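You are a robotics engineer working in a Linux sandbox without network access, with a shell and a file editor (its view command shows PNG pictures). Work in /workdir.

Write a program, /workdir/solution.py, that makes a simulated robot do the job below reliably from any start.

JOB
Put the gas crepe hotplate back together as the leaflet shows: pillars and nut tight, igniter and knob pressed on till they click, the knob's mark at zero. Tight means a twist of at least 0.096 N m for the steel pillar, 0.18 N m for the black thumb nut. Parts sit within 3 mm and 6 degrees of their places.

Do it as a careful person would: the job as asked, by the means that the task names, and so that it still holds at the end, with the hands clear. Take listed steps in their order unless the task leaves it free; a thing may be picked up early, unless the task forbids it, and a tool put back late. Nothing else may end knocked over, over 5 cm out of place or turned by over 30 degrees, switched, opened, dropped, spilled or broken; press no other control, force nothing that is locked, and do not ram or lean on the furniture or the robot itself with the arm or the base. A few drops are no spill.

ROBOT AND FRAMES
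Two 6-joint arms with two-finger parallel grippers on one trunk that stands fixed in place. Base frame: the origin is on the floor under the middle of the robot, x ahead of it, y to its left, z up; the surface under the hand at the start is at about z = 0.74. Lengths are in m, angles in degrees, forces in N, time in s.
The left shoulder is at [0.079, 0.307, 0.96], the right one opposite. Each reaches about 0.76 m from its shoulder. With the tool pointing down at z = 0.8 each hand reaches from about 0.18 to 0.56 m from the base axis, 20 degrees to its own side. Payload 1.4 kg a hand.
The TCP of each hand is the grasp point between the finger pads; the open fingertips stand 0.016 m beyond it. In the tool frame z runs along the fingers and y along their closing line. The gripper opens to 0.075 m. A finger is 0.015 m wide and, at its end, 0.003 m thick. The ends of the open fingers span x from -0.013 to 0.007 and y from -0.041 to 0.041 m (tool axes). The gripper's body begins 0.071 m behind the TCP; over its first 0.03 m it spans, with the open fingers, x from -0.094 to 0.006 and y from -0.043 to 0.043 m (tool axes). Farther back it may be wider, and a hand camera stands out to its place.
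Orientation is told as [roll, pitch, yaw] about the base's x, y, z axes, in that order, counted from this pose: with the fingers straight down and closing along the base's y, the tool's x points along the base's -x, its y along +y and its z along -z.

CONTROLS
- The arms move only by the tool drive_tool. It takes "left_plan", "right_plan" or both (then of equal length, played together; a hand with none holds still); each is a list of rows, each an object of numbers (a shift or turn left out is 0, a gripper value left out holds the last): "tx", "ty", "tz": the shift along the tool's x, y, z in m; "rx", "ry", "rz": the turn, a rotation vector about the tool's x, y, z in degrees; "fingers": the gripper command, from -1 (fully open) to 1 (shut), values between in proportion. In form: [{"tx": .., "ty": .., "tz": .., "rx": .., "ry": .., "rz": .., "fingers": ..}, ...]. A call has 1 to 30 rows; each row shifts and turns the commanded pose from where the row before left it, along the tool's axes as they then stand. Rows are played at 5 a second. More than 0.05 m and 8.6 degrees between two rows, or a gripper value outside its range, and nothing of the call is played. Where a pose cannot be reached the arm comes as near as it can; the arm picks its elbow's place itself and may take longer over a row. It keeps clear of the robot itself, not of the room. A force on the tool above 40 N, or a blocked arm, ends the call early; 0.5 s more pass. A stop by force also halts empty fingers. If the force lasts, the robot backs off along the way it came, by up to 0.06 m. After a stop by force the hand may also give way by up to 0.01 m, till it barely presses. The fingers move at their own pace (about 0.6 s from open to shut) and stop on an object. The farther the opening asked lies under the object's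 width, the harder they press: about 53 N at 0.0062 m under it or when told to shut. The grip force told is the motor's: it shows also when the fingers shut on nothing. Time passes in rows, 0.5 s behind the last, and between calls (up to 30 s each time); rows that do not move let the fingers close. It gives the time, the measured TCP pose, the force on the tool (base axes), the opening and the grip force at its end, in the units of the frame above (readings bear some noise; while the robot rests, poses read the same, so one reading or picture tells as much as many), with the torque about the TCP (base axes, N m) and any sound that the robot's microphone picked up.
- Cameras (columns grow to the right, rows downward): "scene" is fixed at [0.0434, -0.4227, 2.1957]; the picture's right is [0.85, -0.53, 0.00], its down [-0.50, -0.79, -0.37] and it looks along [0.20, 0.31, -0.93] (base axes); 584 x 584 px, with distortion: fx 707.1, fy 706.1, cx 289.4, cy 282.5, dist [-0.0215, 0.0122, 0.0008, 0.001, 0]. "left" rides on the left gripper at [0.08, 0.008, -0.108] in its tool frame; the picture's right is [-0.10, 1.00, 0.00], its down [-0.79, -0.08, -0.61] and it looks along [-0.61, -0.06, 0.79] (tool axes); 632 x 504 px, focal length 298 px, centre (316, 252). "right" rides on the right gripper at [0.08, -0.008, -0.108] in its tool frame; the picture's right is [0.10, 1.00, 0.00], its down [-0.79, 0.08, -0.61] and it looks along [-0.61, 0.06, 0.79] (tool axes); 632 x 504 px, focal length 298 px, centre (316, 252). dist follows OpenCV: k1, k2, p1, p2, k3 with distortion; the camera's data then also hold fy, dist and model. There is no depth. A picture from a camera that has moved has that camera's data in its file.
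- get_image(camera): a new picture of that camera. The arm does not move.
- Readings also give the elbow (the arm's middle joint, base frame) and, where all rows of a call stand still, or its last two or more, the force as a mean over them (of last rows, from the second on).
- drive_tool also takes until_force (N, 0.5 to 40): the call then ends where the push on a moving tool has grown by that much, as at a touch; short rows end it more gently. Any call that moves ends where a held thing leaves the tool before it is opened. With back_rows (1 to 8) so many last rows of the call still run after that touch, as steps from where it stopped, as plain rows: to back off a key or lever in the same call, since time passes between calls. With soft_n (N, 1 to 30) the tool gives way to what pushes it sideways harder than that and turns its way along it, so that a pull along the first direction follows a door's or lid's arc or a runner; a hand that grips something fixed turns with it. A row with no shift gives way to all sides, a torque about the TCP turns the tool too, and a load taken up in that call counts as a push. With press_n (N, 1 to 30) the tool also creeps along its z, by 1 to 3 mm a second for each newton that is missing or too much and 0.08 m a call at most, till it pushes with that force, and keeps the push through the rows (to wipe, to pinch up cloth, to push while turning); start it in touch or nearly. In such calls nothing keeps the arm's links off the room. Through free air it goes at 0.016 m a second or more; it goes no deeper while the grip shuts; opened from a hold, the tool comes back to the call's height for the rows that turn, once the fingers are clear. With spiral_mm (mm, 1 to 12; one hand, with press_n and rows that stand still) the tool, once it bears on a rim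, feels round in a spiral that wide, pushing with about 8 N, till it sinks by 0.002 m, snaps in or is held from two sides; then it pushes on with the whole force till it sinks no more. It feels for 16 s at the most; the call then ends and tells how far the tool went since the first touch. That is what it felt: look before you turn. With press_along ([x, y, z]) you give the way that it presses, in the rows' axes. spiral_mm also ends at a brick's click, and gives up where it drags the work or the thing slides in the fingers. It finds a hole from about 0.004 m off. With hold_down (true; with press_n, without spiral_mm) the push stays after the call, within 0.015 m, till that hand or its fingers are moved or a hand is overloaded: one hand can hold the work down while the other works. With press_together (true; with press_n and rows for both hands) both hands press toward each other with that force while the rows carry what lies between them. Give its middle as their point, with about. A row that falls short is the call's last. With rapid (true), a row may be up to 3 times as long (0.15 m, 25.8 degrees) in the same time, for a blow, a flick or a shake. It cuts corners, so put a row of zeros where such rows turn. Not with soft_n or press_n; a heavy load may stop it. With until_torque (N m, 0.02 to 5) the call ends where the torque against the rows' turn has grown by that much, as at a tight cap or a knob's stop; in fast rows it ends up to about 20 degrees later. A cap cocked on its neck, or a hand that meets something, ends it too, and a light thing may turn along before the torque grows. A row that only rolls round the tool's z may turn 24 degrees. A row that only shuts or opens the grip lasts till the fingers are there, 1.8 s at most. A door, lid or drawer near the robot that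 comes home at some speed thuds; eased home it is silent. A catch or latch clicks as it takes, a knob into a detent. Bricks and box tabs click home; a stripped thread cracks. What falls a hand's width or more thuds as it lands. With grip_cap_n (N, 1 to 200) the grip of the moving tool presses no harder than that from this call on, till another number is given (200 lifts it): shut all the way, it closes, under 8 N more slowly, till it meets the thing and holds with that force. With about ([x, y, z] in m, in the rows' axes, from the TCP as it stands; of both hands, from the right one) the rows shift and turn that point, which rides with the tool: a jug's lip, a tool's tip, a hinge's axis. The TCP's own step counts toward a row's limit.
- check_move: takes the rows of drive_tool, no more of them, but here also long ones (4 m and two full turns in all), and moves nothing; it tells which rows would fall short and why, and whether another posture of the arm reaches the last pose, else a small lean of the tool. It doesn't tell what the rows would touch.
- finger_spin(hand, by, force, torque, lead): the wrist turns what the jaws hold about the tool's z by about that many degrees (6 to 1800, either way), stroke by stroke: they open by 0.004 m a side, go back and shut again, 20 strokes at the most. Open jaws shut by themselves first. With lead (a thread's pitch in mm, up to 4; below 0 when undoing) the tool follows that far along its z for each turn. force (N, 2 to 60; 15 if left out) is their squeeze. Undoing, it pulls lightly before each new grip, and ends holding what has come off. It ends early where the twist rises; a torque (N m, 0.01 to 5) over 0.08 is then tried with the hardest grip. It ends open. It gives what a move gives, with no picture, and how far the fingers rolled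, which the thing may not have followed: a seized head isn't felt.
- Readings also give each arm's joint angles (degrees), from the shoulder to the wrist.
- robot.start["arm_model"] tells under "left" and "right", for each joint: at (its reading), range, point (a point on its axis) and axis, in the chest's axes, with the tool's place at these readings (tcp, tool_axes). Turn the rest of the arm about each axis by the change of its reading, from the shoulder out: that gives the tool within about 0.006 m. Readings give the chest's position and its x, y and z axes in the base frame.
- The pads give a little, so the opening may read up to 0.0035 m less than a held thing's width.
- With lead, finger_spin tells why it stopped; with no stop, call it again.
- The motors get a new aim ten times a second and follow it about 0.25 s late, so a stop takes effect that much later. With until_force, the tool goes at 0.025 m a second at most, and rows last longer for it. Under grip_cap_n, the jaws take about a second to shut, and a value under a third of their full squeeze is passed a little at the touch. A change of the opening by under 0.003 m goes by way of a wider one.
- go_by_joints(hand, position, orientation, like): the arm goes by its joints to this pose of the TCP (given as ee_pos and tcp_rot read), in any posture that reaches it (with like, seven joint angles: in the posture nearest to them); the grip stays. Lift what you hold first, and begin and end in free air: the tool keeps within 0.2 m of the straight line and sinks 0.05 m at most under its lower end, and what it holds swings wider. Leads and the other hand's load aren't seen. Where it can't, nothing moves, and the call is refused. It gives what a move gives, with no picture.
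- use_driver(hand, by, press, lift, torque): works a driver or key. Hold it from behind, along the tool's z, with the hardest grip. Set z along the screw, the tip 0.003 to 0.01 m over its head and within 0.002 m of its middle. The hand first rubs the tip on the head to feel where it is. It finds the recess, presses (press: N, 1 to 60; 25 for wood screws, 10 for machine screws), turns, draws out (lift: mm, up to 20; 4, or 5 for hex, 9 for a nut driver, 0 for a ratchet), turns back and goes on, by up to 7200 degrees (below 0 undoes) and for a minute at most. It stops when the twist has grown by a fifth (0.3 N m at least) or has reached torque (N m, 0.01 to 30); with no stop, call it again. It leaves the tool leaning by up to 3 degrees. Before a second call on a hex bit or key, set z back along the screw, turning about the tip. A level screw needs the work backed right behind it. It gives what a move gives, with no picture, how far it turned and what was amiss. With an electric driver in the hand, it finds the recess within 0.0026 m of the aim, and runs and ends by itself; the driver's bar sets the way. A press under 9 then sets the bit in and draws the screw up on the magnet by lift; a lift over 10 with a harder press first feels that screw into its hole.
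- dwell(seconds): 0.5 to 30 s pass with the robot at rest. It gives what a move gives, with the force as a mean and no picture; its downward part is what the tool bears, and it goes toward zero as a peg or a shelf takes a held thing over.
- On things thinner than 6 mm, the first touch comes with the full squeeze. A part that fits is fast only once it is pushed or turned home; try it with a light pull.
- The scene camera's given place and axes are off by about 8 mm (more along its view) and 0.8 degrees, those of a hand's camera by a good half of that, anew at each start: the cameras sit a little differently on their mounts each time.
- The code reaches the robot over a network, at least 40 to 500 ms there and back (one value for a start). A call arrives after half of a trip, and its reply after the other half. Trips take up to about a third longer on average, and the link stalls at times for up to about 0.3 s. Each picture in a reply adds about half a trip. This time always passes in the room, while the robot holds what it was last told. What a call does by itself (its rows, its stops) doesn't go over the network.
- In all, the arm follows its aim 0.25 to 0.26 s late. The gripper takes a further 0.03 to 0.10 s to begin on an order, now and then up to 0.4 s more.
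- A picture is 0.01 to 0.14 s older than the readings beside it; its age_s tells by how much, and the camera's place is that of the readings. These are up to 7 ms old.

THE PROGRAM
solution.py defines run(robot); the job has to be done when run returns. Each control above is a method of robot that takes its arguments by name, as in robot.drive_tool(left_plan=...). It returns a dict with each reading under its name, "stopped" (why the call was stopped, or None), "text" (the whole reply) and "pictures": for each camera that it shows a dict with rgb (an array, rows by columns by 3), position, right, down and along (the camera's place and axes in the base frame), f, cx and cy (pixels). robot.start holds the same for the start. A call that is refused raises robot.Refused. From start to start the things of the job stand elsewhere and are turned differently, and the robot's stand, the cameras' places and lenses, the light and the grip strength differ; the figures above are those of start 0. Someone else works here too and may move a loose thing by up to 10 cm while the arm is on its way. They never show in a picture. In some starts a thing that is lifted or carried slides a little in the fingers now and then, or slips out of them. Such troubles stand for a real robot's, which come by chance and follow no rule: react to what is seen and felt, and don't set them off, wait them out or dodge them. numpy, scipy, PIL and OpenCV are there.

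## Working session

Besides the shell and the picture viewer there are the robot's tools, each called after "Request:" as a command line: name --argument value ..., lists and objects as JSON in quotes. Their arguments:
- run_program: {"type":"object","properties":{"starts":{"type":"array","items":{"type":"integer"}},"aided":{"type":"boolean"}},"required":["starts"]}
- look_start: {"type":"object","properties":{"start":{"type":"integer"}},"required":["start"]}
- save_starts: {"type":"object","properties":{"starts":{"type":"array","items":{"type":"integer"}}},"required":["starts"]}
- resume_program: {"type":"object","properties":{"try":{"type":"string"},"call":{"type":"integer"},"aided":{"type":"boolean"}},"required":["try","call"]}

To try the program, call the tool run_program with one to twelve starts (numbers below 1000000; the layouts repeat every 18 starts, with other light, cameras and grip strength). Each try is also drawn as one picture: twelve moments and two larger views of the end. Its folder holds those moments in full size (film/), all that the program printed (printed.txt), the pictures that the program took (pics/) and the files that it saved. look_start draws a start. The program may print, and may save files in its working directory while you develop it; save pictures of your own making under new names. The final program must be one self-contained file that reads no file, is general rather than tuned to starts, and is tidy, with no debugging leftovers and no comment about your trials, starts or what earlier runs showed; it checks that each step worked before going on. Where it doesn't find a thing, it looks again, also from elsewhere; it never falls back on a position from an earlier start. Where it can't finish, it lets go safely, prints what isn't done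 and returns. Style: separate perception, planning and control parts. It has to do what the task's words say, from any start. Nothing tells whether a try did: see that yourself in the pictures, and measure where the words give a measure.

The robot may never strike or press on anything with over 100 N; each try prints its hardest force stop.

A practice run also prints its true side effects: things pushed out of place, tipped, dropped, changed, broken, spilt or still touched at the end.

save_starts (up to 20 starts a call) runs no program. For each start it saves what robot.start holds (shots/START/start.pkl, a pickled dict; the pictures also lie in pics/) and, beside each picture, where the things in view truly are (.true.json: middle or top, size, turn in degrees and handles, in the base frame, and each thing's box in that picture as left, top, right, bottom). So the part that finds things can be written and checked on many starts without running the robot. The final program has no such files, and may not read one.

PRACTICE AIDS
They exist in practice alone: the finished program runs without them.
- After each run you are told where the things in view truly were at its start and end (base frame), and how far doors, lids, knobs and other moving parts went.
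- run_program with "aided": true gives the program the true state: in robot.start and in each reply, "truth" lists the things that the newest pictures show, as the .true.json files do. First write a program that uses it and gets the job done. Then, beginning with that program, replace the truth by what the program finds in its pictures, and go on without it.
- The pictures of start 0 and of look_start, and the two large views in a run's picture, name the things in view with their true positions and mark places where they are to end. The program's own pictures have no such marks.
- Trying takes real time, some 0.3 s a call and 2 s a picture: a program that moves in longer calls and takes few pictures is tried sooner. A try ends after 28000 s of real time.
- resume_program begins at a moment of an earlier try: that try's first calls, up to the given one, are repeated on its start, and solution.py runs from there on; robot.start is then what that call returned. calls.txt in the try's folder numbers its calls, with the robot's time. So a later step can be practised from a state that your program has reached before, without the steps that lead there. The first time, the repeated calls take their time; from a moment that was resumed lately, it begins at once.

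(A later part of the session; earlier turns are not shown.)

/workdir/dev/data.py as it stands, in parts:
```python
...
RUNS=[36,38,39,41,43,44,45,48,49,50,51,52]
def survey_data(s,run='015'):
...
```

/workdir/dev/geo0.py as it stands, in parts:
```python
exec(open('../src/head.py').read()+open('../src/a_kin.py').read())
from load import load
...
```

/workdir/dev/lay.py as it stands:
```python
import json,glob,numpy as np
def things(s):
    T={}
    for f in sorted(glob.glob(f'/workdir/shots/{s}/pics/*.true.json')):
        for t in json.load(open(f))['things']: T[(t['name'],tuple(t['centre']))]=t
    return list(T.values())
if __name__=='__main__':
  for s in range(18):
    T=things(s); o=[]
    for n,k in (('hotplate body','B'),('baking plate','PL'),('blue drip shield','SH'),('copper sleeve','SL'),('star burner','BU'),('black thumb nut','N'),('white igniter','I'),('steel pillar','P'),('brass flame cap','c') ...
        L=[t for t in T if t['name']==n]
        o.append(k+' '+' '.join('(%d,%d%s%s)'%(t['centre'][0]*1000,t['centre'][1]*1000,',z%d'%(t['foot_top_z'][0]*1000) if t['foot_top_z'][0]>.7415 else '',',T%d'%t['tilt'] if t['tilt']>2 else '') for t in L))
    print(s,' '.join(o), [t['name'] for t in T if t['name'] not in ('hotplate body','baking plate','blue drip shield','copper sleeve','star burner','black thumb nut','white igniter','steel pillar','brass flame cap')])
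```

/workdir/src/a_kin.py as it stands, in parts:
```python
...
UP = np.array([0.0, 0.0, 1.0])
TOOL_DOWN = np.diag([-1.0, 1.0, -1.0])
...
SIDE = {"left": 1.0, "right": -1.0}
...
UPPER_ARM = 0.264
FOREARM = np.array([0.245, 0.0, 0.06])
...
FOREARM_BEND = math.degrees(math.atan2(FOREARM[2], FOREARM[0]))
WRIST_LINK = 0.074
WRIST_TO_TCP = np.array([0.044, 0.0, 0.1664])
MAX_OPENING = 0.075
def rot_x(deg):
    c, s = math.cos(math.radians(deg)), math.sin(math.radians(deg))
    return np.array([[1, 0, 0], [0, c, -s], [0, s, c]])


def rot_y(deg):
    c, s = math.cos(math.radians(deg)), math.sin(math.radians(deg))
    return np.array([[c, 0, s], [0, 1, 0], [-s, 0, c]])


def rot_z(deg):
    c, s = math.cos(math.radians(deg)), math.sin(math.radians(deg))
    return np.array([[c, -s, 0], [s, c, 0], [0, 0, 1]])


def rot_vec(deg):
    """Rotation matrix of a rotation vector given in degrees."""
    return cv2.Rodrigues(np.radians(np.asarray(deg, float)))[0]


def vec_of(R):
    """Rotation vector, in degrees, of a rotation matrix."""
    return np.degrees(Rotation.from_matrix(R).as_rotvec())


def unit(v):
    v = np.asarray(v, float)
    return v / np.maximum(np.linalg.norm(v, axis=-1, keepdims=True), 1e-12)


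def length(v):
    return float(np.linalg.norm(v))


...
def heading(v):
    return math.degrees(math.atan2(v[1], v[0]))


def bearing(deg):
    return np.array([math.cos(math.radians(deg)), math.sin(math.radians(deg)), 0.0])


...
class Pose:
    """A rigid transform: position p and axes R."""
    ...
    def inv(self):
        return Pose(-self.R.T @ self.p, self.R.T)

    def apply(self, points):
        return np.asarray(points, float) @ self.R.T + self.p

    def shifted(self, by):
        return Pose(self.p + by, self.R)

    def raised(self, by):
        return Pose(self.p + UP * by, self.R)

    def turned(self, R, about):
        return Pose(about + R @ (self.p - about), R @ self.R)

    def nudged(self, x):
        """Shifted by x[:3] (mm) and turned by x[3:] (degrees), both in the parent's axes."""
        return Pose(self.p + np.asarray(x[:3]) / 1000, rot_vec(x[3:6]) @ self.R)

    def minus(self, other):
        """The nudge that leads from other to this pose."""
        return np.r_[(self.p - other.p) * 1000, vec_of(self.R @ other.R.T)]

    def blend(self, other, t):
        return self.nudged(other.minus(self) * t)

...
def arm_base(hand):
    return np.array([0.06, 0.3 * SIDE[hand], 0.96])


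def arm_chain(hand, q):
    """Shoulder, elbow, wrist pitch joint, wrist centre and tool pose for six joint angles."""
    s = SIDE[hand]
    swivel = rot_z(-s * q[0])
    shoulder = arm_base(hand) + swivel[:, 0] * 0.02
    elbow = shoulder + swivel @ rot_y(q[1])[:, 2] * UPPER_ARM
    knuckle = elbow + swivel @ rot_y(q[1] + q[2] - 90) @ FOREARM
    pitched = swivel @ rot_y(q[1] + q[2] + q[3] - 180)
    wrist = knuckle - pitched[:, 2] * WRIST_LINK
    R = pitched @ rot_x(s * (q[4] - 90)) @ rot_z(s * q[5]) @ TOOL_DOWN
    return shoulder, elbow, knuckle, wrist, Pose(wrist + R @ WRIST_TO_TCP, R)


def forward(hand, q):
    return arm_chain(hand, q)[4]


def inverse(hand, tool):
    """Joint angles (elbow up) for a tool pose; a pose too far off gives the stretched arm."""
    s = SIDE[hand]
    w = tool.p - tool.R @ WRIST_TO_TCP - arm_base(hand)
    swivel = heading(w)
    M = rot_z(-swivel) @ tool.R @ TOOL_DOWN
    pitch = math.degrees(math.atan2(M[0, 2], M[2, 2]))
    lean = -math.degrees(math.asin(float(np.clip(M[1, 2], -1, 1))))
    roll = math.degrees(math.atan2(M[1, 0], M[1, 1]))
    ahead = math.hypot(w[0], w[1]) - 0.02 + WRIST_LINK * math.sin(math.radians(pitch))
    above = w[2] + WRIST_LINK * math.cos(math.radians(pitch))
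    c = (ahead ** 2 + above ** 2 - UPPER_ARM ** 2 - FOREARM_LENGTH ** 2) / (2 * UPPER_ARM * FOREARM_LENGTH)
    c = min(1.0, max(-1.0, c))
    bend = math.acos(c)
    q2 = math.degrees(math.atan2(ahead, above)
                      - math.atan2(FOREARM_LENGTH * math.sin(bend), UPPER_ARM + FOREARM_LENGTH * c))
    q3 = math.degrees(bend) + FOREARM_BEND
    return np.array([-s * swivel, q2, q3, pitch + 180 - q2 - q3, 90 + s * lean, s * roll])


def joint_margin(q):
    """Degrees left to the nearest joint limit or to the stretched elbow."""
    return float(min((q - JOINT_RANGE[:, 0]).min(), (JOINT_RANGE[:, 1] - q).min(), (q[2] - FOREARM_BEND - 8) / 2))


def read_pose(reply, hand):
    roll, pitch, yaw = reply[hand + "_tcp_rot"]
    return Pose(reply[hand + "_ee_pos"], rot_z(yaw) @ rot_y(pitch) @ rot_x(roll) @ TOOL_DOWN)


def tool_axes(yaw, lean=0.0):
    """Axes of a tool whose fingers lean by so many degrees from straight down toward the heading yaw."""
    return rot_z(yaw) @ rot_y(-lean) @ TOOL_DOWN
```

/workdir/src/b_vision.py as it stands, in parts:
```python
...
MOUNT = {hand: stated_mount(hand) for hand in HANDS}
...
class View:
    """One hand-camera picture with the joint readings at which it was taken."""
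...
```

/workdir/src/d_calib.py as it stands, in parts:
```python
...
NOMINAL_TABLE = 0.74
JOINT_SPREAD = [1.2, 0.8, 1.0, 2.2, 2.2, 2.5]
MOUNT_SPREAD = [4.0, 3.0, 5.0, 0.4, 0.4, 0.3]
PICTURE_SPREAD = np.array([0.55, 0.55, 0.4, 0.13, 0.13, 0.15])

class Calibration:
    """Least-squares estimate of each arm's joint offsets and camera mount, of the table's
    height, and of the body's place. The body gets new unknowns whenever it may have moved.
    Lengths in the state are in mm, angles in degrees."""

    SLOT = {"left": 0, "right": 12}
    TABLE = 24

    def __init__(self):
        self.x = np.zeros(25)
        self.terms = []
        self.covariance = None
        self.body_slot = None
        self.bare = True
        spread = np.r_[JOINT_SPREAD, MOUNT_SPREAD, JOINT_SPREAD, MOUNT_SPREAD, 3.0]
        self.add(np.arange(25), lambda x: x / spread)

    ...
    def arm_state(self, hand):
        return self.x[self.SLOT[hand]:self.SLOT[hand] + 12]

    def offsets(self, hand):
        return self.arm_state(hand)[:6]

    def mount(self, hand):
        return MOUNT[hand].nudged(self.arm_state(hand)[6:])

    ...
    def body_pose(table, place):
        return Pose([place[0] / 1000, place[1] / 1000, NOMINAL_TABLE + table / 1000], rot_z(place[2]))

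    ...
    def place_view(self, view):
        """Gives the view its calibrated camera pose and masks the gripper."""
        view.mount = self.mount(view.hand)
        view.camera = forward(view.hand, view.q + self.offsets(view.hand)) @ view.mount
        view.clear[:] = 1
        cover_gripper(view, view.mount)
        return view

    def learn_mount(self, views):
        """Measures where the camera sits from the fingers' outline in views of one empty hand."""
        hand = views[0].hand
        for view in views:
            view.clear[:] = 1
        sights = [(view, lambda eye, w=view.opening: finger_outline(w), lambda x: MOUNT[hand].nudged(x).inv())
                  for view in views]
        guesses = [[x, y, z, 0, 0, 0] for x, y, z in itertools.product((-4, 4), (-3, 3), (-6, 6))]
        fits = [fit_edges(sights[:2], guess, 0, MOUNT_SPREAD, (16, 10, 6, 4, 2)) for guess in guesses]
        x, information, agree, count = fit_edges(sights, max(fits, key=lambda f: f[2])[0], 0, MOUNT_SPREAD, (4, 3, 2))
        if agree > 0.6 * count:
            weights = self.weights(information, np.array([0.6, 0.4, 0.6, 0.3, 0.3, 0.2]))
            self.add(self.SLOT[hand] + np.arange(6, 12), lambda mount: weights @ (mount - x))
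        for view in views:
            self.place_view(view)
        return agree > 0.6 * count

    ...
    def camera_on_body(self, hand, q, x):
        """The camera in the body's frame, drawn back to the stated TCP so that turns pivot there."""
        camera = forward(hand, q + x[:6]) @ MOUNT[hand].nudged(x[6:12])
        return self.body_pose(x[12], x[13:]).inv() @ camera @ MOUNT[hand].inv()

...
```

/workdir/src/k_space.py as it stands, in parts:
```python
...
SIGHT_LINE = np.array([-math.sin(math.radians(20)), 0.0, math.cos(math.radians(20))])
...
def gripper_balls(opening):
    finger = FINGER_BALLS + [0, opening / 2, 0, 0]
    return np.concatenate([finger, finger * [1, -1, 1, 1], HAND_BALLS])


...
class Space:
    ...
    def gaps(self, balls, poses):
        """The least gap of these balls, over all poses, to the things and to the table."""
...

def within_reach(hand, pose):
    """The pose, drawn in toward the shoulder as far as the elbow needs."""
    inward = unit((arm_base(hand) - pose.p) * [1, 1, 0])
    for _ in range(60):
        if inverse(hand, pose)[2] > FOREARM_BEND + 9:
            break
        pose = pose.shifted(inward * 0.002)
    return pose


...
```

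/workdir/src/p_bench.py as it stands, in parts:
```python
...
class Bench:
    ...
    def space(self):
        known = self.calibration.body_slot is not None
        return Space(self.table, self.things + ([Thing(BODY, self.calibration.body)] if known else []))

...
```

```bash
cd /workdir/src; python3 - <<'E'
p='a_kin.py'; s=open(p).read()
i=s.index('def arm_chain'); j=s.index('def inverse')
s=s[:i]+'''def forward(hand, q):
    """The tool's pose for six joint angles."""
    s = SIDE[hand]
    swivel = rot_z(-s * q[0])
    elbow = arm_base(hand) + swivel[:, 0] * 0.02 + swivel @ rot_y(q[1])[:, 2] * UPPER_ARM
    knuckle = elbow + swivel @ rot_y(q[1] + q[2] - 90) @ FOREARM
    pitched = swivel @ rot_y(q[1] + q[2] + q[3] - 180)
    R = pitched @ rot_x(s * (q[4] - 90)) @ rot_z(s * q[5]) @ TOOL_DOWN
    return Pose(knuckle - pitched[:, 2] * WRIST_LINK + R @ WRIST_TO_TCP, R)


'''+s[j:]
i=s.index('def read_pose')
s=s[:i]+'''class Linkage:
    """An arm's true kinematics, between its joint readings and the tool's real pose.

    The errors are six joint offsets, and the shift (mm) and tilt (degrees) of the arm's footing."""

    TIP = Pose([0.0006, 0.0, 0.0018])

    def __init__(self, hand, errors):
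        self.hand, self.offsets = hand, errors[:6]
        tilted = Pose().turned(rot_vec([errors[8], errors[9] - 0.8, 0]), arm_base(hand))
        self.footing = tilted.shifted([0.002 + errors[6] / 1000, errors[7] / 1000, 0])
        self.unfooting, self.untip = self.footing.inv(), self.TIP.inv()

    def deviation(self, q):
        """True minus read angles: the offsets and the sag under the arm's own weight."""
        upper, fore, lean, side, roll = np.radians([q[1], q[1] + q[2] - FOREARM_BEND, 180 - q[1] - q[2] - q[3], q[4] - 90, q[5]])
        wrist = math.sin(lean) - 0.1 * math.cos(lean) * math.cos(roll)
        return self.offsets + [0, 0.2 + 0.34 * (math.sin(upper) + 0.6 * math.sin(fore) + 0.17 * math.sin(lean)), 0.18,
                               0.58 * wrist + 0.15 * math.tanh(12 * wrist), -0.38 * math.cos(lean) * math.sin(side), 0]

    def pose(self, q):
        return self.footing @ forward(self.hand, q + self.deviation(q)) @ self.TIP

    def joints(self, pose):
        q = inverse(self.hand, self.unfooting @ pose @ self.untip)
        return q - self.deviation(q - self.offsets)


'''+s[i:]
open(p,'w').write(s)

p='d_calib.py'; s=open(p).read()
s=s.replace("JOINT_SPREAD = [1.2, 0.8, 1.0, 2.2, 2.2, 2.5]","ARM_SPREAD = [0.7, 0.4, 0.5, 2.2, 2.2, 2.5, 6.0, 3.0, 0.2, 0.2]")
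s=s.replace("[0.55, 0.55, 0.4, 0.13, 0.13, 0.15]","[0.55, 0.6, 0.4, 0.11, 0.11, 0.12]")
s=s.replace('''each arm's joint offsets and camera mount''','''each arm's errors and camera mount''')
s=s.replace('"right": 12}','"right": 16}').replace("TABLE = 24","TABLE = 32").replace("np.zeros(25)","np.zeros(33)").replace("np.arange(25)","np.arange(33)").replace("JOINT_SPREAD","ARM_SPREAD").replace("MOUNT_SPREAD, 3.0]","MOUNT_SPREAD, 2.0]")
s=s.replace("self.SLOT[hand] + 12","self.SLOT[hand] + 16")
s=s.replace('''    def offsets(self, hand):
        return self.arm_state(hand)[:6]
''','''    def linkage(self, hand):
        return Linkage(hand, self.arm_state(hand)[:10])
''').replace("self.arm_state(hand)[6:]","self.arm_state(hand)[10:]")
s=s.replace("forward(view.hand, view.q + self.offsets(view.hand)) @ view.mount","self.linkage(view.hand).pose(view.q) @ view.mount")
s=s.replace("np.arange(6, 12)","np.arange(10, 16)")
s=s.replace("forward(hand, q + x[:6]) @ MOUNT[hand].nudged(x[6:12])","Linkage(hand, x[:10]).pose(q) @ MOUNT[hand].nudged(x[10:16])").replace("self.body_pose(x[12], x[13:])","self.body_pose(x[16], x[17:])")
open(p,'w').write(s)
E
cat > m_motion.py <<'E'
# ======================================================================================
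# Control: moving the arms
# ======================================================================================

ROW_SHIFT, ROW_TURN, ROWS_PER_CALL = 0.045, 8.0, 30
ROW_KEYS = ("tx", "ty", "tz", "rx", "ry", "rz")
STIFFNESS = np.radians([80.0, 80.0, 80.0, 10.0, 10.0, 10.0])
DITHER = np.array([0.3, 0.8, -0.7, 0.6, 0.6, 0.5])


class Setback(Exception):
    """A step did not work out; it may be tried again."""


def fingers_for(opening):
    return float(np.clip(1 - 2 * opening / MAX_OPENING, -1, 1))


def strain(hand, q, force, point):
    """How far beyond q the joints must aim to exert a force at a point (tool frame), in degrees."""
    here = forward(hand, q).apply(point)
    levers = np.array([forward(hand, q + d).apply(point) - here for d in np.eye(6) * 0.01]) / math.radians(0.01)
    return levers @ force / STIFFNESS


class Arm:
    """One arm. All poses given to it and told by it are true ones, corrected by the calibration.

    The joints stick within a few tenths of a degree of their aim. A fading dither leaves them in
    the middle of that play, where the readings also tell where the aim is."""

    def __init__(self, robot, hand, calibration):
        self.robot, self.hand, self.calibration = robot, hand, calibration
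        self.load, self.sounds = None, ""
        self.absorb(robot.start)
        self.aim = self.q

    def absorb(self, reply):
        self.reply = reply
        self.q = inverse(self.hand, read_pose(reply, self.hand))
        self.opening = reply[self.hand + "_width"]
        self.sounds += str(reply.get("heard", ""))
        return reply

    @property
    def linkage(self):
        return self.calibration.linkage(self.hand)

    @property
    def pose(self):
        return self.linkage.pose(self.q)

    @property
    def aimed_pose(self):
        return self.linkage.pose(2 * self.aim - self.loaded(self.aim))

    def rows(self, joints, shift=ROW_SHIFT, turn=ROW_TURN):
        """Rows that lead the aim through these joint angles; the aim is taken to follow them."""
        rows = []
        for goal in joints:
            for count in itertools.count(1):
                chain = [forward(self.hand, self.aim + (goal - self.aim) * k / count) for k in range(count + 1)]
                steps = [a.inv() @ b for a, b in zip(chain, chain[1:])]
                if all(length(step.p) <= shift and length(vec_of(step.R)) <= turn for step in steps):
                    break
            rows += [dict(zip(ROW_KEYS, map(float, np.r_[step.p, vec_of(step.R)]))) for step in steps]
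            self.aim = goal
        return rows

    def play(self, rows, **options):
        for first in range(0, len(rows), ROWS_PER_CALL):
            plan = {self.hand + "_plan": rows[first:first + ROWS_PER_CALL]}
            if self.absorb(self.robot.drive_tool(**plan, **options))["stopped"]:
                self.aim = self.q
                raise Setback(f"the {self.hand} arm stopped: {self.reply['stopped']}")

    def joints(self, poses):
        linkage = self.linkage
        return [self.loaded(linkage.joints(pose)) for pose in poses]

    def loaded(self, q):
        return q if self.load is None else q + strain(self.hand, q, *self.load)

    def move(self, *poses, opening=None, shift=ROW_SHIFT, turn=ROW_TURN, rest=0, **options):
        rows = self.rows(self.joints(poses), shift, turn) + [{} for _ in range(rest)]
        if opening is not None:
            rows[0]["fingers"] = fingers_for(opening)
        self.play(rows, **options)

    def line(self, goal, step=0.02):
        start = self.aimed_pose
        count = max(1, math.ceil(length(goal.p - start.p) / step))
        return [start.blend(goal, (k + 1) / count) for k in range(count)]

    def settle(self, *poses, within=0.9, tries=3, shake=1.0, opening=None, **pace):
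        """Moves in free air through these poses and brings the tool exactly to the last."""
        joints = self.joints(poses)
        for _ in range(tries):
            fading = [joints[-1] + DITHER * shake * size * (-1) ** k for k, size in enumerate(np.linspace(1, 0.25, 8))]
            rows = self.rows(joints, **pace) + self.rows(fading + joints[-1:])
            if opening is not None:
                rows[0]["fingers"], opening = fingers_for(opening), None
            self.play(rows)
            self.aim, joints = self.loaded(self.q), joints[-1:]
            if length(poses[-1].minus(self.pose) * [1, 1, 0.5, 1, 1, 0.5]) < within:
                break

    def creep(self, *poses, shake=0.6, rest=0, **options):
        """A slow move through close poses; a steady dither keeps the joints from sticking."""
        joints = self.joints(poses)
        shaken = [q + DITHER * shake * (-1) ** k for k, q in enumerate(joints)]
        self.play(self.rows(shaken + joints[-1:]) + [{} for _ in range(rest)], **options)

    def grip(self, force):
        self.play([{"fingers": 1.0}], grip_cap_n=force)

    def open(self, opening):
        self.play([{"fingers": fingers_for(opening)}])

    def picture(self):
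        view = View(self.robot.get_image(camera=self.hand)["pictures"][self.hand], self.hand, self.opening)
        return self.calibration.place_view(view)
E
python3 - <<'E'
p='/workdir/src/k_space.py'; s=open(p).read()
i=s.index('def within_reach')
s=s[:i]+'''def within_reach(linkage, pose):
    """The pose, drawn in toward the shoulder as far as the elbow needs."""
    inward = unit((arm_base(linkage.hand) - pose.p) * [1, 1, 0])
    for _ in range(80):
        if linkage.joints(pose)[2] > FOREARM_BEND + 7:
            break
        pose = pose.shifted(inward * 0.001)
    return pose


def between(linkage, first, last):
    """Poses along the straight way in joint space."""
    a, b = linkage.joints(first), linkage.joints(last)
    count = 2 + int(np.max(np.abs(b - a) * [1, 1, 1, 0.5, 0.5, 0.3]) / 1.5)
    return [linkage.pose(a + (b - a) * t) for t in np.linspace(0, 1, count)]


def column(linkage, pose, height, step=0.025):
    """Poses from this one straight up to a height, as far as the arm allows."""
    rise = height - pose.p[2]
    return [within_reach(linkage, pose.raised(z)) for z in np.linspace(0, rise, 2 + int(rise / step))[1:]] if rise > 0.001 else []


def plan_path(linkage, start, goal, space, balls, margin=0.018):
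    """Up, across and down again, at the lowest height that keeps the margin; it halts at the corners."""
    for height in min(start.p[2], goal.p[2]) + np.arange(0, 0.3, 0.015):
        up, down = [start] + column(linkage, start, height), [goal] + column(linkage, goal, height)
        if min(space.gaps(balls, between(linkage, up[-1], down[-1]))) >= margin:
            break
    return (up[1:] + up[-1:] if len(up) > 1 else []) + (down[-1:] if len(down) > 1 else []) + down[::-1]


def rest_pose(hand):
    yaw = 40 * SIDE[hand]
    return Pose(arm_base(hand) + bearing(yaw) * 0.24 + UP * 0.02, tool_axes(yaw))


def plan_look(linkage, target, distance, space, earlier=(), steep=1.0, floor=0.0):
    """A tool pose whose camera sees the target from about that distance, unlike the earlier poses."""
    hand, balls, options = linkage.hand, gripper_balls(MAX_OPENING), []
    toward, others = heading(target - arm_base(hand)), [linkage.joints(pose) for pose in earlier]
    for scale, lean, turn in itertools.product((1, 1.25, 1.55, 1.9, 2.4, 3.0), range(-20, 45, 10), range(-75, 76, 15)):
        R = tool_axes(toward + turn, lean)
        pose = Pose(target - R @ (SIGHT_LINE * distance * scale + MOUNT[hand].p), R)
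        q = linkage.joints(pose)
        if joint_margin(q) > 5 and pose.p[2] > space.table + floor and length(pose.p[:2]) > 0.24:
            likeness = max((1 - min(length((q - other) * [1, 1, 1, 1, 1, 0.6]) / 55, 1) for other in others), default=0)
            options.append((2 * math.log(scale) + steep * ((lean + 10) / 50) ** 2 + 0.2 * (turn / 75) ** 2 + 3 * likeness, pose))
    for _, pose in sorted(options, key=lambda option: option[0]):
        if min(space.gaps(balls, [pose])) > 0.025:
            return pose
    return None
'''
open(p,'w').write(s)
E
cd ../dev; rm ../runs/015_*/cams.pkl; cat > t8.py <<'E'
from data import *
for s in RUNS:
    V,b,T=survey_data(s); tb=[t for t in T if t['name']=='hotplate body'][0]
    print(s,((b.p-tb['centre'])*1000-[23,0,-47]).round(1),round(b.yaw-90-tb['yaw'],1))
E
python3 t8.py
```

```text
36 dict_values([True, True, True, True, True, True, True, True, True, True])
36 [ 2.4 -2.9  0.5] -0.7
38 dict_values([True, True, True, True, True, True, True, True, True, True])
38 [ 1.6 -1.9  0.4] -0.4
39 dict_values([True, True, True, True, True, True, True, True, True, True])
39 [-0.1  0.3  1. ] -0.2
41 dict_values([True, True, True, True, True, True, True, True, True, True])
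41 [-7.3 -3.8  1.1] -0.5
43 dict_values([True, True, True, True, True, True, True, True, True, True])
43 [ 3.  -2.7  0.6] -0.6
44 dict_values([True, True, True, True, True, True, True, True, True, True])
44 [-3.9  5.   0.6] 0.3
45 dict_values([True, True, True, True, True, True, True, True, True, True])
45 [-2.5  0.4  0.7] 0.0
48 dict_values([True, True, True, True, True, True, True, True, True, True])
48 [6.5 1.1 0.3] 0.5
49 dict_values([True, True, True, True, True, True, False, True, True, True])
49 [-10.4  -4.9   1.2] 0.0
50 dict_values([True, True, True, True, True, True, True, True, True, True])
50 [-8.2 -4.3  1.8] -0.2
51 dict_values([True, True, True, True, True, True, True, True, True, True])
51 [ 4.5 -2.5  0.8] -0.3
52 dict_values([True, True, True, True, True, True, True, True, True, True])
52 [-1.2 -1.  -0.4] 0.4
```

```bash
cd /workdir; ls; ls src dev; wc -l src/*.py; cat src/a_kin.py src/b_vision.py
```

```text
dev
pics
runs
shots
solution.py
src
start0
view
dev:
build.py
common.py
data.py
ex1.py
ex2.py
ex3.py
exA.py
exB.py
exC.py
exD.py
exlib.py
fing.py
fing2.py
fit1.py
g1.pkl
g1.py
g2.py
g3.pkl
g3.py
g4.py
g5.py
g6.py
geo0.py
geo1.py
geo2.py
geo3.py
geo4.py
geo5.py
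geo6.py
geo7.py
geo8.py
geo9.py
kin.py
kin0.py
lay.py
load.py
pnp0.py
pnp1.py
rec.py
t1.py
t2.py
t3.py
t4.py
t5.py
t6.py
t7.py
t8.py
t_cal.py
v1.py
v2.py
v3.py

src:
a_kin.py
b_vision.py
c_shapes.py
d_calib.py
e_parts.py
head.py
k_space.py
m_motion.py
p_bench.py
  196 src/a_kin.py
  243 src/b_vision.py
  112 src/c_shapes.py
  177 src/d_calib.py
  168 src/e_parts.py
    8 src/head.py
  117 src/k_space.py
  122 src/m_motion.py
   89 src/p_bench.py
 1232 total
# ======================================================================================
# Geometry and kinematics
# ======================================================================================

UP = np.array([0.0, 0.0, 1.0])
TOOL_DOWN = np.diag([-1.0, 1.0, -1.0])
HANDS = ("left", "right")
SIDE = {"left": 1.0, "right": -1.0}
OTHER = {"left": "right", "right": "left"}
JOINT_RANGE = np.array([[-148, 173], [-88, 118], [2, 175], [-88, 88], [2, 178], [-118, 118]], float)
UPPER_ARM = 0.264
FOREARM = np.array([0.245, 0.0, 0.06])
FOREARM_LENGTH = float(np.linalg.norm(FOREARM))
FOREARM_BEND = math.degrees(math.atan2(FOREARM[2], FOREARM[0]))
WRIST_LINK = 0.074
WRIST_TO_TCP = np.array([0.044, 0.0, 0.1664])
MAX_OPENING = 0.075


def rot_x(deg):
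    c, s = math.cos(math.radians(deg)), math.sin(math.radians(deg))
    return np.array([[1, 0, 0], [0, c, -s], [0, s, c]])


def rot_y(deg):
    c, s = math.cos(math.radians(deg)), math.sin(math.radians(deg))
    return np.array([[c, 0, s], [0, 1, 0], [-s, 0, c]])


def rot_z(deg):
    c, s = math.cos(math.radians(deg)), math.sin(math.radians(deg))
    return np.array([[c, -s, 0], [s, c, 0], [0, 0, 1]])


def rot_vec(deg):
    """Rotation matrix of a rotation vector given in degrees."""
    return cv2.Rodrigues(np.radians(np.asarray(deg, float)))[0]


def vec_of(R):
    """Rotation vector, in degrees, of a rotation matrix."""
    return np.degrees(Rotation.from_matrix(R).as_rotvec())


def unit(v):
    v = np.asarray(v, float)
    return v / np.maximum(np.linalg.norm(v, axis=-1, keepdims=True), 1e-12)


def length(v):
    return float(np.linalg.norm(v))


def wrap(deg, period=360.0):
    return (deg + period / 2) % period - period / 2


def heading(v):
    return math.degrees(math.atan2(v[1], v[0]))


def bearing(deg):
    return np.array([math.cos(math.radians(deg)), math.sin(math.radians(deg)), 0.0])


def angle_between(a, b):
    return math.degrees(math.acos(float(np.clip(unit(a) @ unit(b), -1, 1))))


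def turn_onto(a, b):
    """The smallest rotation that takes direction a to direction b."""
    return rot_vec(unit(np.cross(a, b)) * angle_between(a, b))


class Pose:
    """A rigid transform: position p and axes R."""

    def __init__(self, p=(0.0, 0.0, 0.0), R=None):
        self.p = np.array(p, float)
        self.R = np.eye(3) if R is None else np.array(R, float)

    def __matmul__(self, other):
        return Pose(self.p + self.R @ other.p, self.R @ other.R)

    def inv(self):
        return Pose(-self.R.T @ self.p, self.R.T)

    def apply(self, points):
        return np.asarray(points, float) @ self.R.T + self.p

    def shifted(self, by):
        return Pose(self.p + by, self.R)

    def raised(self, by):
        return Pose(self.p + UP * by, self.R)

    def turned(self, R, about):
        return Pose(about + R @ (self.p - about), R @ self.R)

    def nudged(self, x):
        """Shifted by x[:3] (mm) and turned by x[3:] (degrees), both in the parent's axes."""
        return Pose(self.p + np.asarray(x[:3]) / 1000, rot_vec(x[3:6]) @ self.R)

    def minus(self, other):
        """The nudge that leads from other to this pose."""
        return np.r_[(self.p - other.p) * 1000, vec_of(self.R @ other.R.T)]

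    def blend(self, other, t):
        return self.nudged(other.minus(self) * t)

    @property
    def yaw(self):
        return heading(self.R[:, 0])

    @property
    def tilt(self):
        return angle_between(self.R[:, 2], UP)


def arm_base(hand):
    return np.array([0.06, 0.3 * SIDE[hand], 0.96])


def forward(hand, q):
    """The tool's pose for six joint angles."""
    s = SIDE[hand]
    swivel = rot_z(-s * q[0])
    elbow = arm_base(hand) + swivel[:, 0] * 0.02 + swivel @ rot_y(q[1])[:, 2] * UPPER_ARM
    knuckle = elbow + swivel @ rot_y(q[1] + q[2] - 90) @ FOREARM
    pitched = swivel @ rot_y(q[1] + q[2] + q[3] - 180)
    R = pitched @ rot_x(s * (q[4] - 90)) @ rot_z(s * q[5]) @ TOOL_DOWN
    return Pose(knuckle - pitched[:, 2] * WRIST_LINK + R @ WRIST_TO_TCP, R)


def inverse(hand, tool):
    """Joint angles (elbow up) for a tool pose; a pose too far off gives the stretched arm."""
    s = SIDE[hand]
    w = tool.p - tool.R @ WRIST_TO_TCP - arm_base(hand)
    swivel = heading(w)
    M = rot_z(-swivel) @ tool.R @ TOOL_DOWN
    pitch = math.degrees(math.atan2(M[0, 2], M[2, 2]))
    lean = -math.degrees(math.asin(float(np.clip(M[1, 2], -1, 1))))
    roll = math.degrees(math.atan2(M[1, 0], M[1, 1]))
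    ahead = math.hypot(w[0], w[1]) - 0.02 + WRIST_LINK * math.sin(math.radians(pitch))
    above = w[2] + WRIST_LINK * math.cos(math.radians(pitch))
    c = (ahead ** 2 + above ** 2 - UPPER_ARM ** 2 - FOREARM_LENGTH ** 2) / (2 * UPPER_ARM * FOREARM_LENGTH)
    c = min(1.0, max(-1.0, c))
    bend = math.acos(c)
    q2 = math.degrees(math.atan2(ahead, above)
                      - math.atan2(FOREARM_LENGTH * math.sin(bend), UPPER_ARM + FOREARM_LENGTH * c))
    q3 = math.degrees(bend) + FOREARM_BEND
    return np.array([-s * swivel, q2, q3, pitch + 180 - q2 - q3, 90 + s * lean, s * roll])


def joint_margin(q):
    """Degrees left to the nearest joint limit or to the stretched elbow."""
    return float(min((q - JOINT_RANGE[:, 0]).min(), (JOINT_RANGE[:, 1] - q).min(), (q[2] - FOREARM_BEND - 8) / 2))


class Linkage:
    """An arm's true kinematics, between its joint readings and the tool's real pose.

    The errors are six joint offsets, and the shift (mm) and tilt (degrees) of the arm's footing."""

    TIP = Pose([0.0006, 0.0, 0.0018])

    def __init__(self, hand, errors):
        self.hand, self.offsets = hand, errors[:6]
        tilted = Pose().turned(rot_vec([errors[8], errors[9] - 0.8, 0]), arm_base(hand))
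        self.footing = tilted.shifted([0.002 + errors[6] / 1000, errors[7] / 1000, 0])
        self.unfooting, self.untip = self.footing.inv(), self.TIP.inv()

    def deviation(self, q):
        """True minus read angles: the offsets and the sag under the arm's own weight."""
        upper, fore, lean, side, roll = np.radians([q[1], q[1] + q[2] - FOREARM_BEND, 180 - q[1] - q[2] - q[3], q[4] - 90, q[5]])
        wrist = math.sin(lean) - 0.1 * math.cos(lean) * math.cos(roll)
        return self.offsets + [0, 0.2 + 0.34 * (math.sin(upper) + 0.6 * math.sin(fore) + 0.17 * math.sin(lean)), 0.18,
                               0.58 * wrist + 0.15 * math.tanh(12 * wrist), -0.38 * math.cos(lean) * math.sin(side), 0]

    def pose(self, q):
        return self.footing @ forward(self.hand, q + self.deviation(q)) @ self.TIP

    def joints(self, pose):
        q = inverse(self.hand, self.unfooting @ pose @ self.untip)
        return q - self.deviation(q - self.offsets)


def read_pose(reply, hand):
    roll, pitch, yaw = reply[hand + "_tcp_rot"]
    return Pose(reply[hand + "_ee_pos"], rot_z(yaw) @ rot_y(pitch) @ rot_x(roll) @ TOOL_DOWN)


def tool_axes(yaw, lean=0.0):
    """Axes of a tool whose fingers lean by so many degrees from straight down toward the heading yaw."""
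    return rot_z(yaw) @ rot_y(-lean) @ TOOL_DOWN

# ======================================================================================
# Perception: pictures, outlines and edge fitting
# ======================================================================================

def nearest_rotation(M):
    u, _, vt = np.linalg.svd(M)
    return u @ vt


def stated_mount(hand):
    """The hand camera in its tool frame, as the robot's data state it."""
    s = SIDE[hand]
    axes = np.array([[-0.0975 * s, 0.99525, 0.0], [-0.78715, -0.0771 * s, -0.612], [-0.6091, -0.0597 * s, 0.7909]])
    return Pose([0.0798, 0.00783 * s, -0.10836 + 0.00023 * s], nearest_rotation(axes.T))


MOUNT = {hand: stated_mount(hand) for hand in HANDS}

# Pictures are held as brightness, red minus blue, and red minus green. An edge style is a
# weight for each of these, and whether the weighted value must fall from inside to outside.
CHANNELS = np.array([[1 / 3, 1 / 3, 1 / 3], [1, 0, -1], [1, -1, 0]], np.float32)
ANY_EDGE = (1.0, 0.8, 0.8, 0)
HUE_EDGE = (0.25, 1.0, 1.0, 0)
BRIGHT_EDGE = (1.0, 0.0, 0.0, 1)
DARK_EDGE = (-1.0, 0.0, 0.0, 1)
BRASS_EDGE = (-0.3, 1.0, 0.0, 1)
RED_EDGE = (-0.3, 0.0, 1.0, 1)
BLUE_EDGE = (0.0, -1.0, 0.0, 1)
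GREY_EDGE = (0.0, -1.0, -0.5, 1)


class View:
    """One hand-camera picture with the joint readings at which it was taken."""

    def __init__(self, picture, hand, opening):
        self.hand, self.opening = hand, opening
        self.rgb = np.asarray(picture["rgb"], np.float32)
        self.height, self.width = self.rgb.shape[:2]
        self.f, self.centre = float(picture["f"]), np.array([picture["cx"], picture["cy"]], float) - 0.5
        self.image = cv2.GaussianBlur(self.rgb @ CHANNELS.T, (0, 0), 0.7)
        axes = nearest_rotation(np.array([picture["right"], picture["down"], picture["along"]], float).T)
        self.camera = Pose(picture["position"], axes)
        self.q = inverse(hand, self.camera @ MOUNT[hand].inv())
        self.clear = np.ones((self.height, self.width), np.uint8)
        self.blurred = {}

    def smooth(self, width):
        if width <= 1.5:
            return self.image
        if width not in self.blurred:
            self.blurred[width] = cv2.GaussianBlur(self.image, (0, 0), width / 3)
        return self.blurred[width]

    def pixels(self, points):
        """Pixels of points given in the camera's axes."""
        return points[..., :2] / np.maximum(points[..., 2:], 0.01) * self.f + self.centre

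    def project(self, points):
        return self.pixels((np.asarray(points, float) - self.camera.p) @ self.camera.R)

    def rays(self, uv):
        xy = (np.asarray(uv, float) - self.centre) / self.f
        return np.concatenate([xy, np.ones_like(xy[..., :1])], -1) @ self.camera.R.T

    def on_level(self, uv, z):
        """Where the rays through these pixels meet the level plane at height z."""
        d = self.rays(uv)
        return self.camera.p + d * ((z - self.camera.p[2]) / np.minimum(d[..., 2:], -1e-3))

    def shows(self, uv):
        u, v = np.rint(uv[..., 0]).astype(int), np.rint(uv[..., 1]).astype(int)
        inside = (u > 1) & (v > 1) & (u < self.width - 2) & (v < self.height - 2)
        return inside & (self.clear[np.clip(v, 0, self.height - 1), np.clip(u, 0, self.width - 1)] > 0)

    def sample(self, uv, image=None):
        flat = np.ascontiguousarray(uv, np.float32).reshape(-1, 2)
        count = len(flat)
        flat = np.pad(flat, ((0, -count % 1024 if count else 1024), (0, 0))).reshape(-1, 1024, 2)
        image = self.image if image is None else image
        values = cv2.remap(image, flat, None, cv2.INTER_LINEAR, borderMode=cv2.BORDER_REPLICATE)
        return values.reshape(-1, *image.shape[2:])[:count].reshape(uv.shape[:-1] + image.shape[2:])

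    def cover(self, points, margin=2):
        """Marks the hull of these points (camera axes) as hidden."""
        hull = cv2.convexHull(np.rint(np.clip(self.pixels(points), -3000, 3000)).astype(np.int32))
        cv2.fillConvexPoly(self.clear, hull, 0)
        cv2.polylines(self.clear, [hull], True, 0, 2 * margin + 1)


class Outline:
    """Edge samples of a shape: points, tangents, outward directions and edge styles."""

    def __init__(self, points, tangents, outward, style):
        self.points = np.asarray(points, float).reshape(-1, 3)
        self.tangents = np.broadcast_to(tangents, self.points.shape)
        self.outward = np.broadcast_to(outward, self.points.shape)
        self.style = np.broadcast_to(np.asarray(style, np.float32), (len(self.points), 4))

    def __add__(self, other):
        return Outline(*(np.concatenate(pair) for pair in zip(self.fields(), other.fields())))

    def __len__(self):
        return len(self.points)

    def fields(self):
        return self.points, self.tangents, self.outward, self.style

    def where(self, keep):
        return Outline(*(field[keep] for field in self.fields()))

    def moved(self, pose):
        return Outline(pose.apply(self.points), self.tangents @ pose.R.T, self.outward @ pose.R.T, self.style)


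def joined(outlines):
    return Outline(*(np.concatenate(fields) for fields in zip(*(o.fields() for o in outlines))))


def circle(radius, z, style, count, start=0.0, end=360.0, centre=(0.0, 0.0)):
    a = np.radians(start + (end - start) * (np.arange(count) + 0.5) / count)
    radial = np.stack([np.cos(a), np.sin(a), 0 * a], 1)
    return Outline(radial * radius + [centre[0], centre[1], z], np.cross(UP, radial), radial, style)


def segment(a, b, outward, style, count):
    a, b = np.asarray(a, float), np.asarray(b, float)
    t = (np.arange(count)[:, None] + 0.5) / count
    return Outline(a + (b - a) * t, unit(b - a), outward, style)


def polygon(corners, z, style, count):
    """A level polygon, its corners listed counter-clockwise."""
    corners = np.c_[corners, np.full(len(corners), z)]
    return joined([segment(a, b, np.cross(b - a, UP), style, count)
                   for a, b in zip(corners, np.roll(corners, -1, 0))])


def facing_arc(eye, radius, centre=(0.0, 0.0)):
    """Heading and half width of the side of an upright cylinder that the eye sees."""
    d = eye[:2] - np.asarray(centre)
    return heading(d), math.degrees(math.acos(min(1.0, radius / max(length(d), 1e-6))))


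def flanks(eye, radius, low, high, style, count, centre=(0.0, 0.0)):
    """The two straight silhouette lines of an upright cylinder."""
    toward, half = facing_arc(eye, radius, centre)
    lines = []
    for n in (bearing(toward - half), bearing(toward + half)):
        foot = n * radius + [centre[0], centre[1], 0]
        lines.append(segment(foot + UP * low, foot + UP * high, n, style, count))
    return joined(lines)


def edge_normals(view, outline):
    """Pixels and outward picture normals of an outline given in the camera's axes."""
    uv = view.pixels(outline.points)
    along = unit(view.pixels(outline.points + outline.tangents * 1e-4) - uv)
    normal = along[..., ::-1] * [1, -1]
    out = view.pixels(outline.points + unit(outline.outward) * 1e-4) - uv
    return uv, normal * np.where((normal * out).sum(-1, keepdims=True) < 0, -1, 1)


def edge_strength(step, style):
    """Strength of colour steps (inside minus outside) for each sample's style."""
    weighted = step * style[..., :3]
    return np.where(style[..., 3] > 0, np.maximum(weighted.sum(-1), 0), np.sqrt((weighted ** 2).sum(-1)))


class Edges:
    """Edges found in a view beside the samples of an outline."""

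    def __init__(self, view, outline, to_camera, reach):
        seen = outline.moved(to_camera)
        uv, normal = edge_normals(view, seen)
        keep = view.shows(uv) & (seen.points[:, 2] > 0.02)
        uv, normal, style = uv[keep], normal[keep], outline.style[keep]
        steps = np.arange(-reach - 1, reach + 1.01, 0.5)
        line = uv[:, None] + normal[:, None] * steps[:, None]
        side = (normal[:, ::-1] * [1, -1])[:, None] * 1.2
        profile = (view.sample(line) + view.sample(line + side) + view.sample(line - side)) / 3
        strength = edge_strength(profile[:, :-2] - profile[:, 2:], style[:, None]) * view.shows(line[:, 1:-1])
        inner = strength[:, 1:-1]
        peaks = inner * (inner >= strength[:, :-2]) * (inner >= strength[:, 2:])
        best = np.argmax(peaks * np.exp(-0.7 * (steps[2:-2] / reach) ** 2), 1)
        rows = np.arange(len(uv))
        before, at, after = (strength[rows, best + k] for k in range(3))
        offset = steps[2:-2][best] + 0.25 * np.clip((before - after) / np.minimum(before - 2 * at + after, -1e-6), -1, 1)
        self.view, self.kept = view, keep
        self.points, self.normal = outline.points[keep], normal
        self.found = uv + normal * offset[:, None]
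        self.weight = np.clip((peaks[rows, best] - 1.5) / 5.0, 0, 1)

    def misses(self, to_camera):
        return ((self.view.pixels(to_camera.apply(self.points)) - self.found) * self.normal).sum(1)

    def support(self, to_camera, within=1.0):
        """How many samples lie on a clear edge."""
        return float((self.weight * (np.abs(self.misses(to_camera)) < within)).sum())


def fit_edges(sights, x, mean, spread, reaches, noise=0.6):
    """Fits parameters x so that outlines lie on the edges of their views.

    A sight is (view, outline for an eye, camera-from-shape pose for parameters). The prior is
    mean and spread. Returns the parameters, the information of the edges alone, and the number
    of samples that agree and that were in sight."""
    x, spread = np.array(x, float), np.asarray(spread, float)
    prior = np.diag(1 / spread ** 2)
    for reach in reaches:
        found = [(Edges(view, outline(place(x).inv().p), place(x), reach), place) for view, outline, place in sights]
        weight = np.concatenate([edges.weight for edges, _ in found])

        def misses(at):
            return np.concatenate([edges.misses(place(at)) for edges, place in found])

        r = misses(x)
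        J = np.stack([(misses(x + step) - r) / 0.01 for step in np.eye(len(x)) * 0.01], 1)
        dx = np.zeros(len(x))
        for scale in np.geomspace(reach / 1.5, max(reach / 6, 0.45), 6):
            w = weight / (1 + ((r + J @ dx) / scale) ** 2) ** 2 / max(noise, scale) ** 2
            information = J.T @ (J * w[:, None])
            dx = -np.linalg.solve(information + prior, J.T @ (w * r) + prior @ (x - mean))
        x = x + dx
    agree = sum(edges.support(place(x)) for edges, place in found)
    return x, information, agree, len(weight)


def edge_score(view, uv, normal, style, width, full=14.0):
    """For each sample, 0 to 1: is there an edge within about width pixels? NaN where hidden."""
    image = view.smooth(width)
    step = view.sample(uv - normal * width, image) - view.sample(uv + normal * width, image)
    return np.where(view.shows(uv), np.minimum(edge_strength(step, style) / full, 1), np.nan)


def placement_scores(view, outline, poses, width, unseen=0.3):
    """Mean edge score of an outline at each of many camera-from-shape poses."""
    R, p = np.array([pose.R for pose in poses]), np.array([pose.p for pose in poses])
    seen = SimpleNamespace(points=outline.points @ R.transpose(0, 2, 1) + p[:, None],
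                           tangents=outline.tangents @ R.transpose(0, 2, 1),
                           outward=outline.outward @ R.transpose(0, 2, 1))
    uv, normal = edge_normals(view, seen)
    return np.nan_to_num(edge_score(view, uv, normal, outline.style, width), nan=unseen).mean(1)
```

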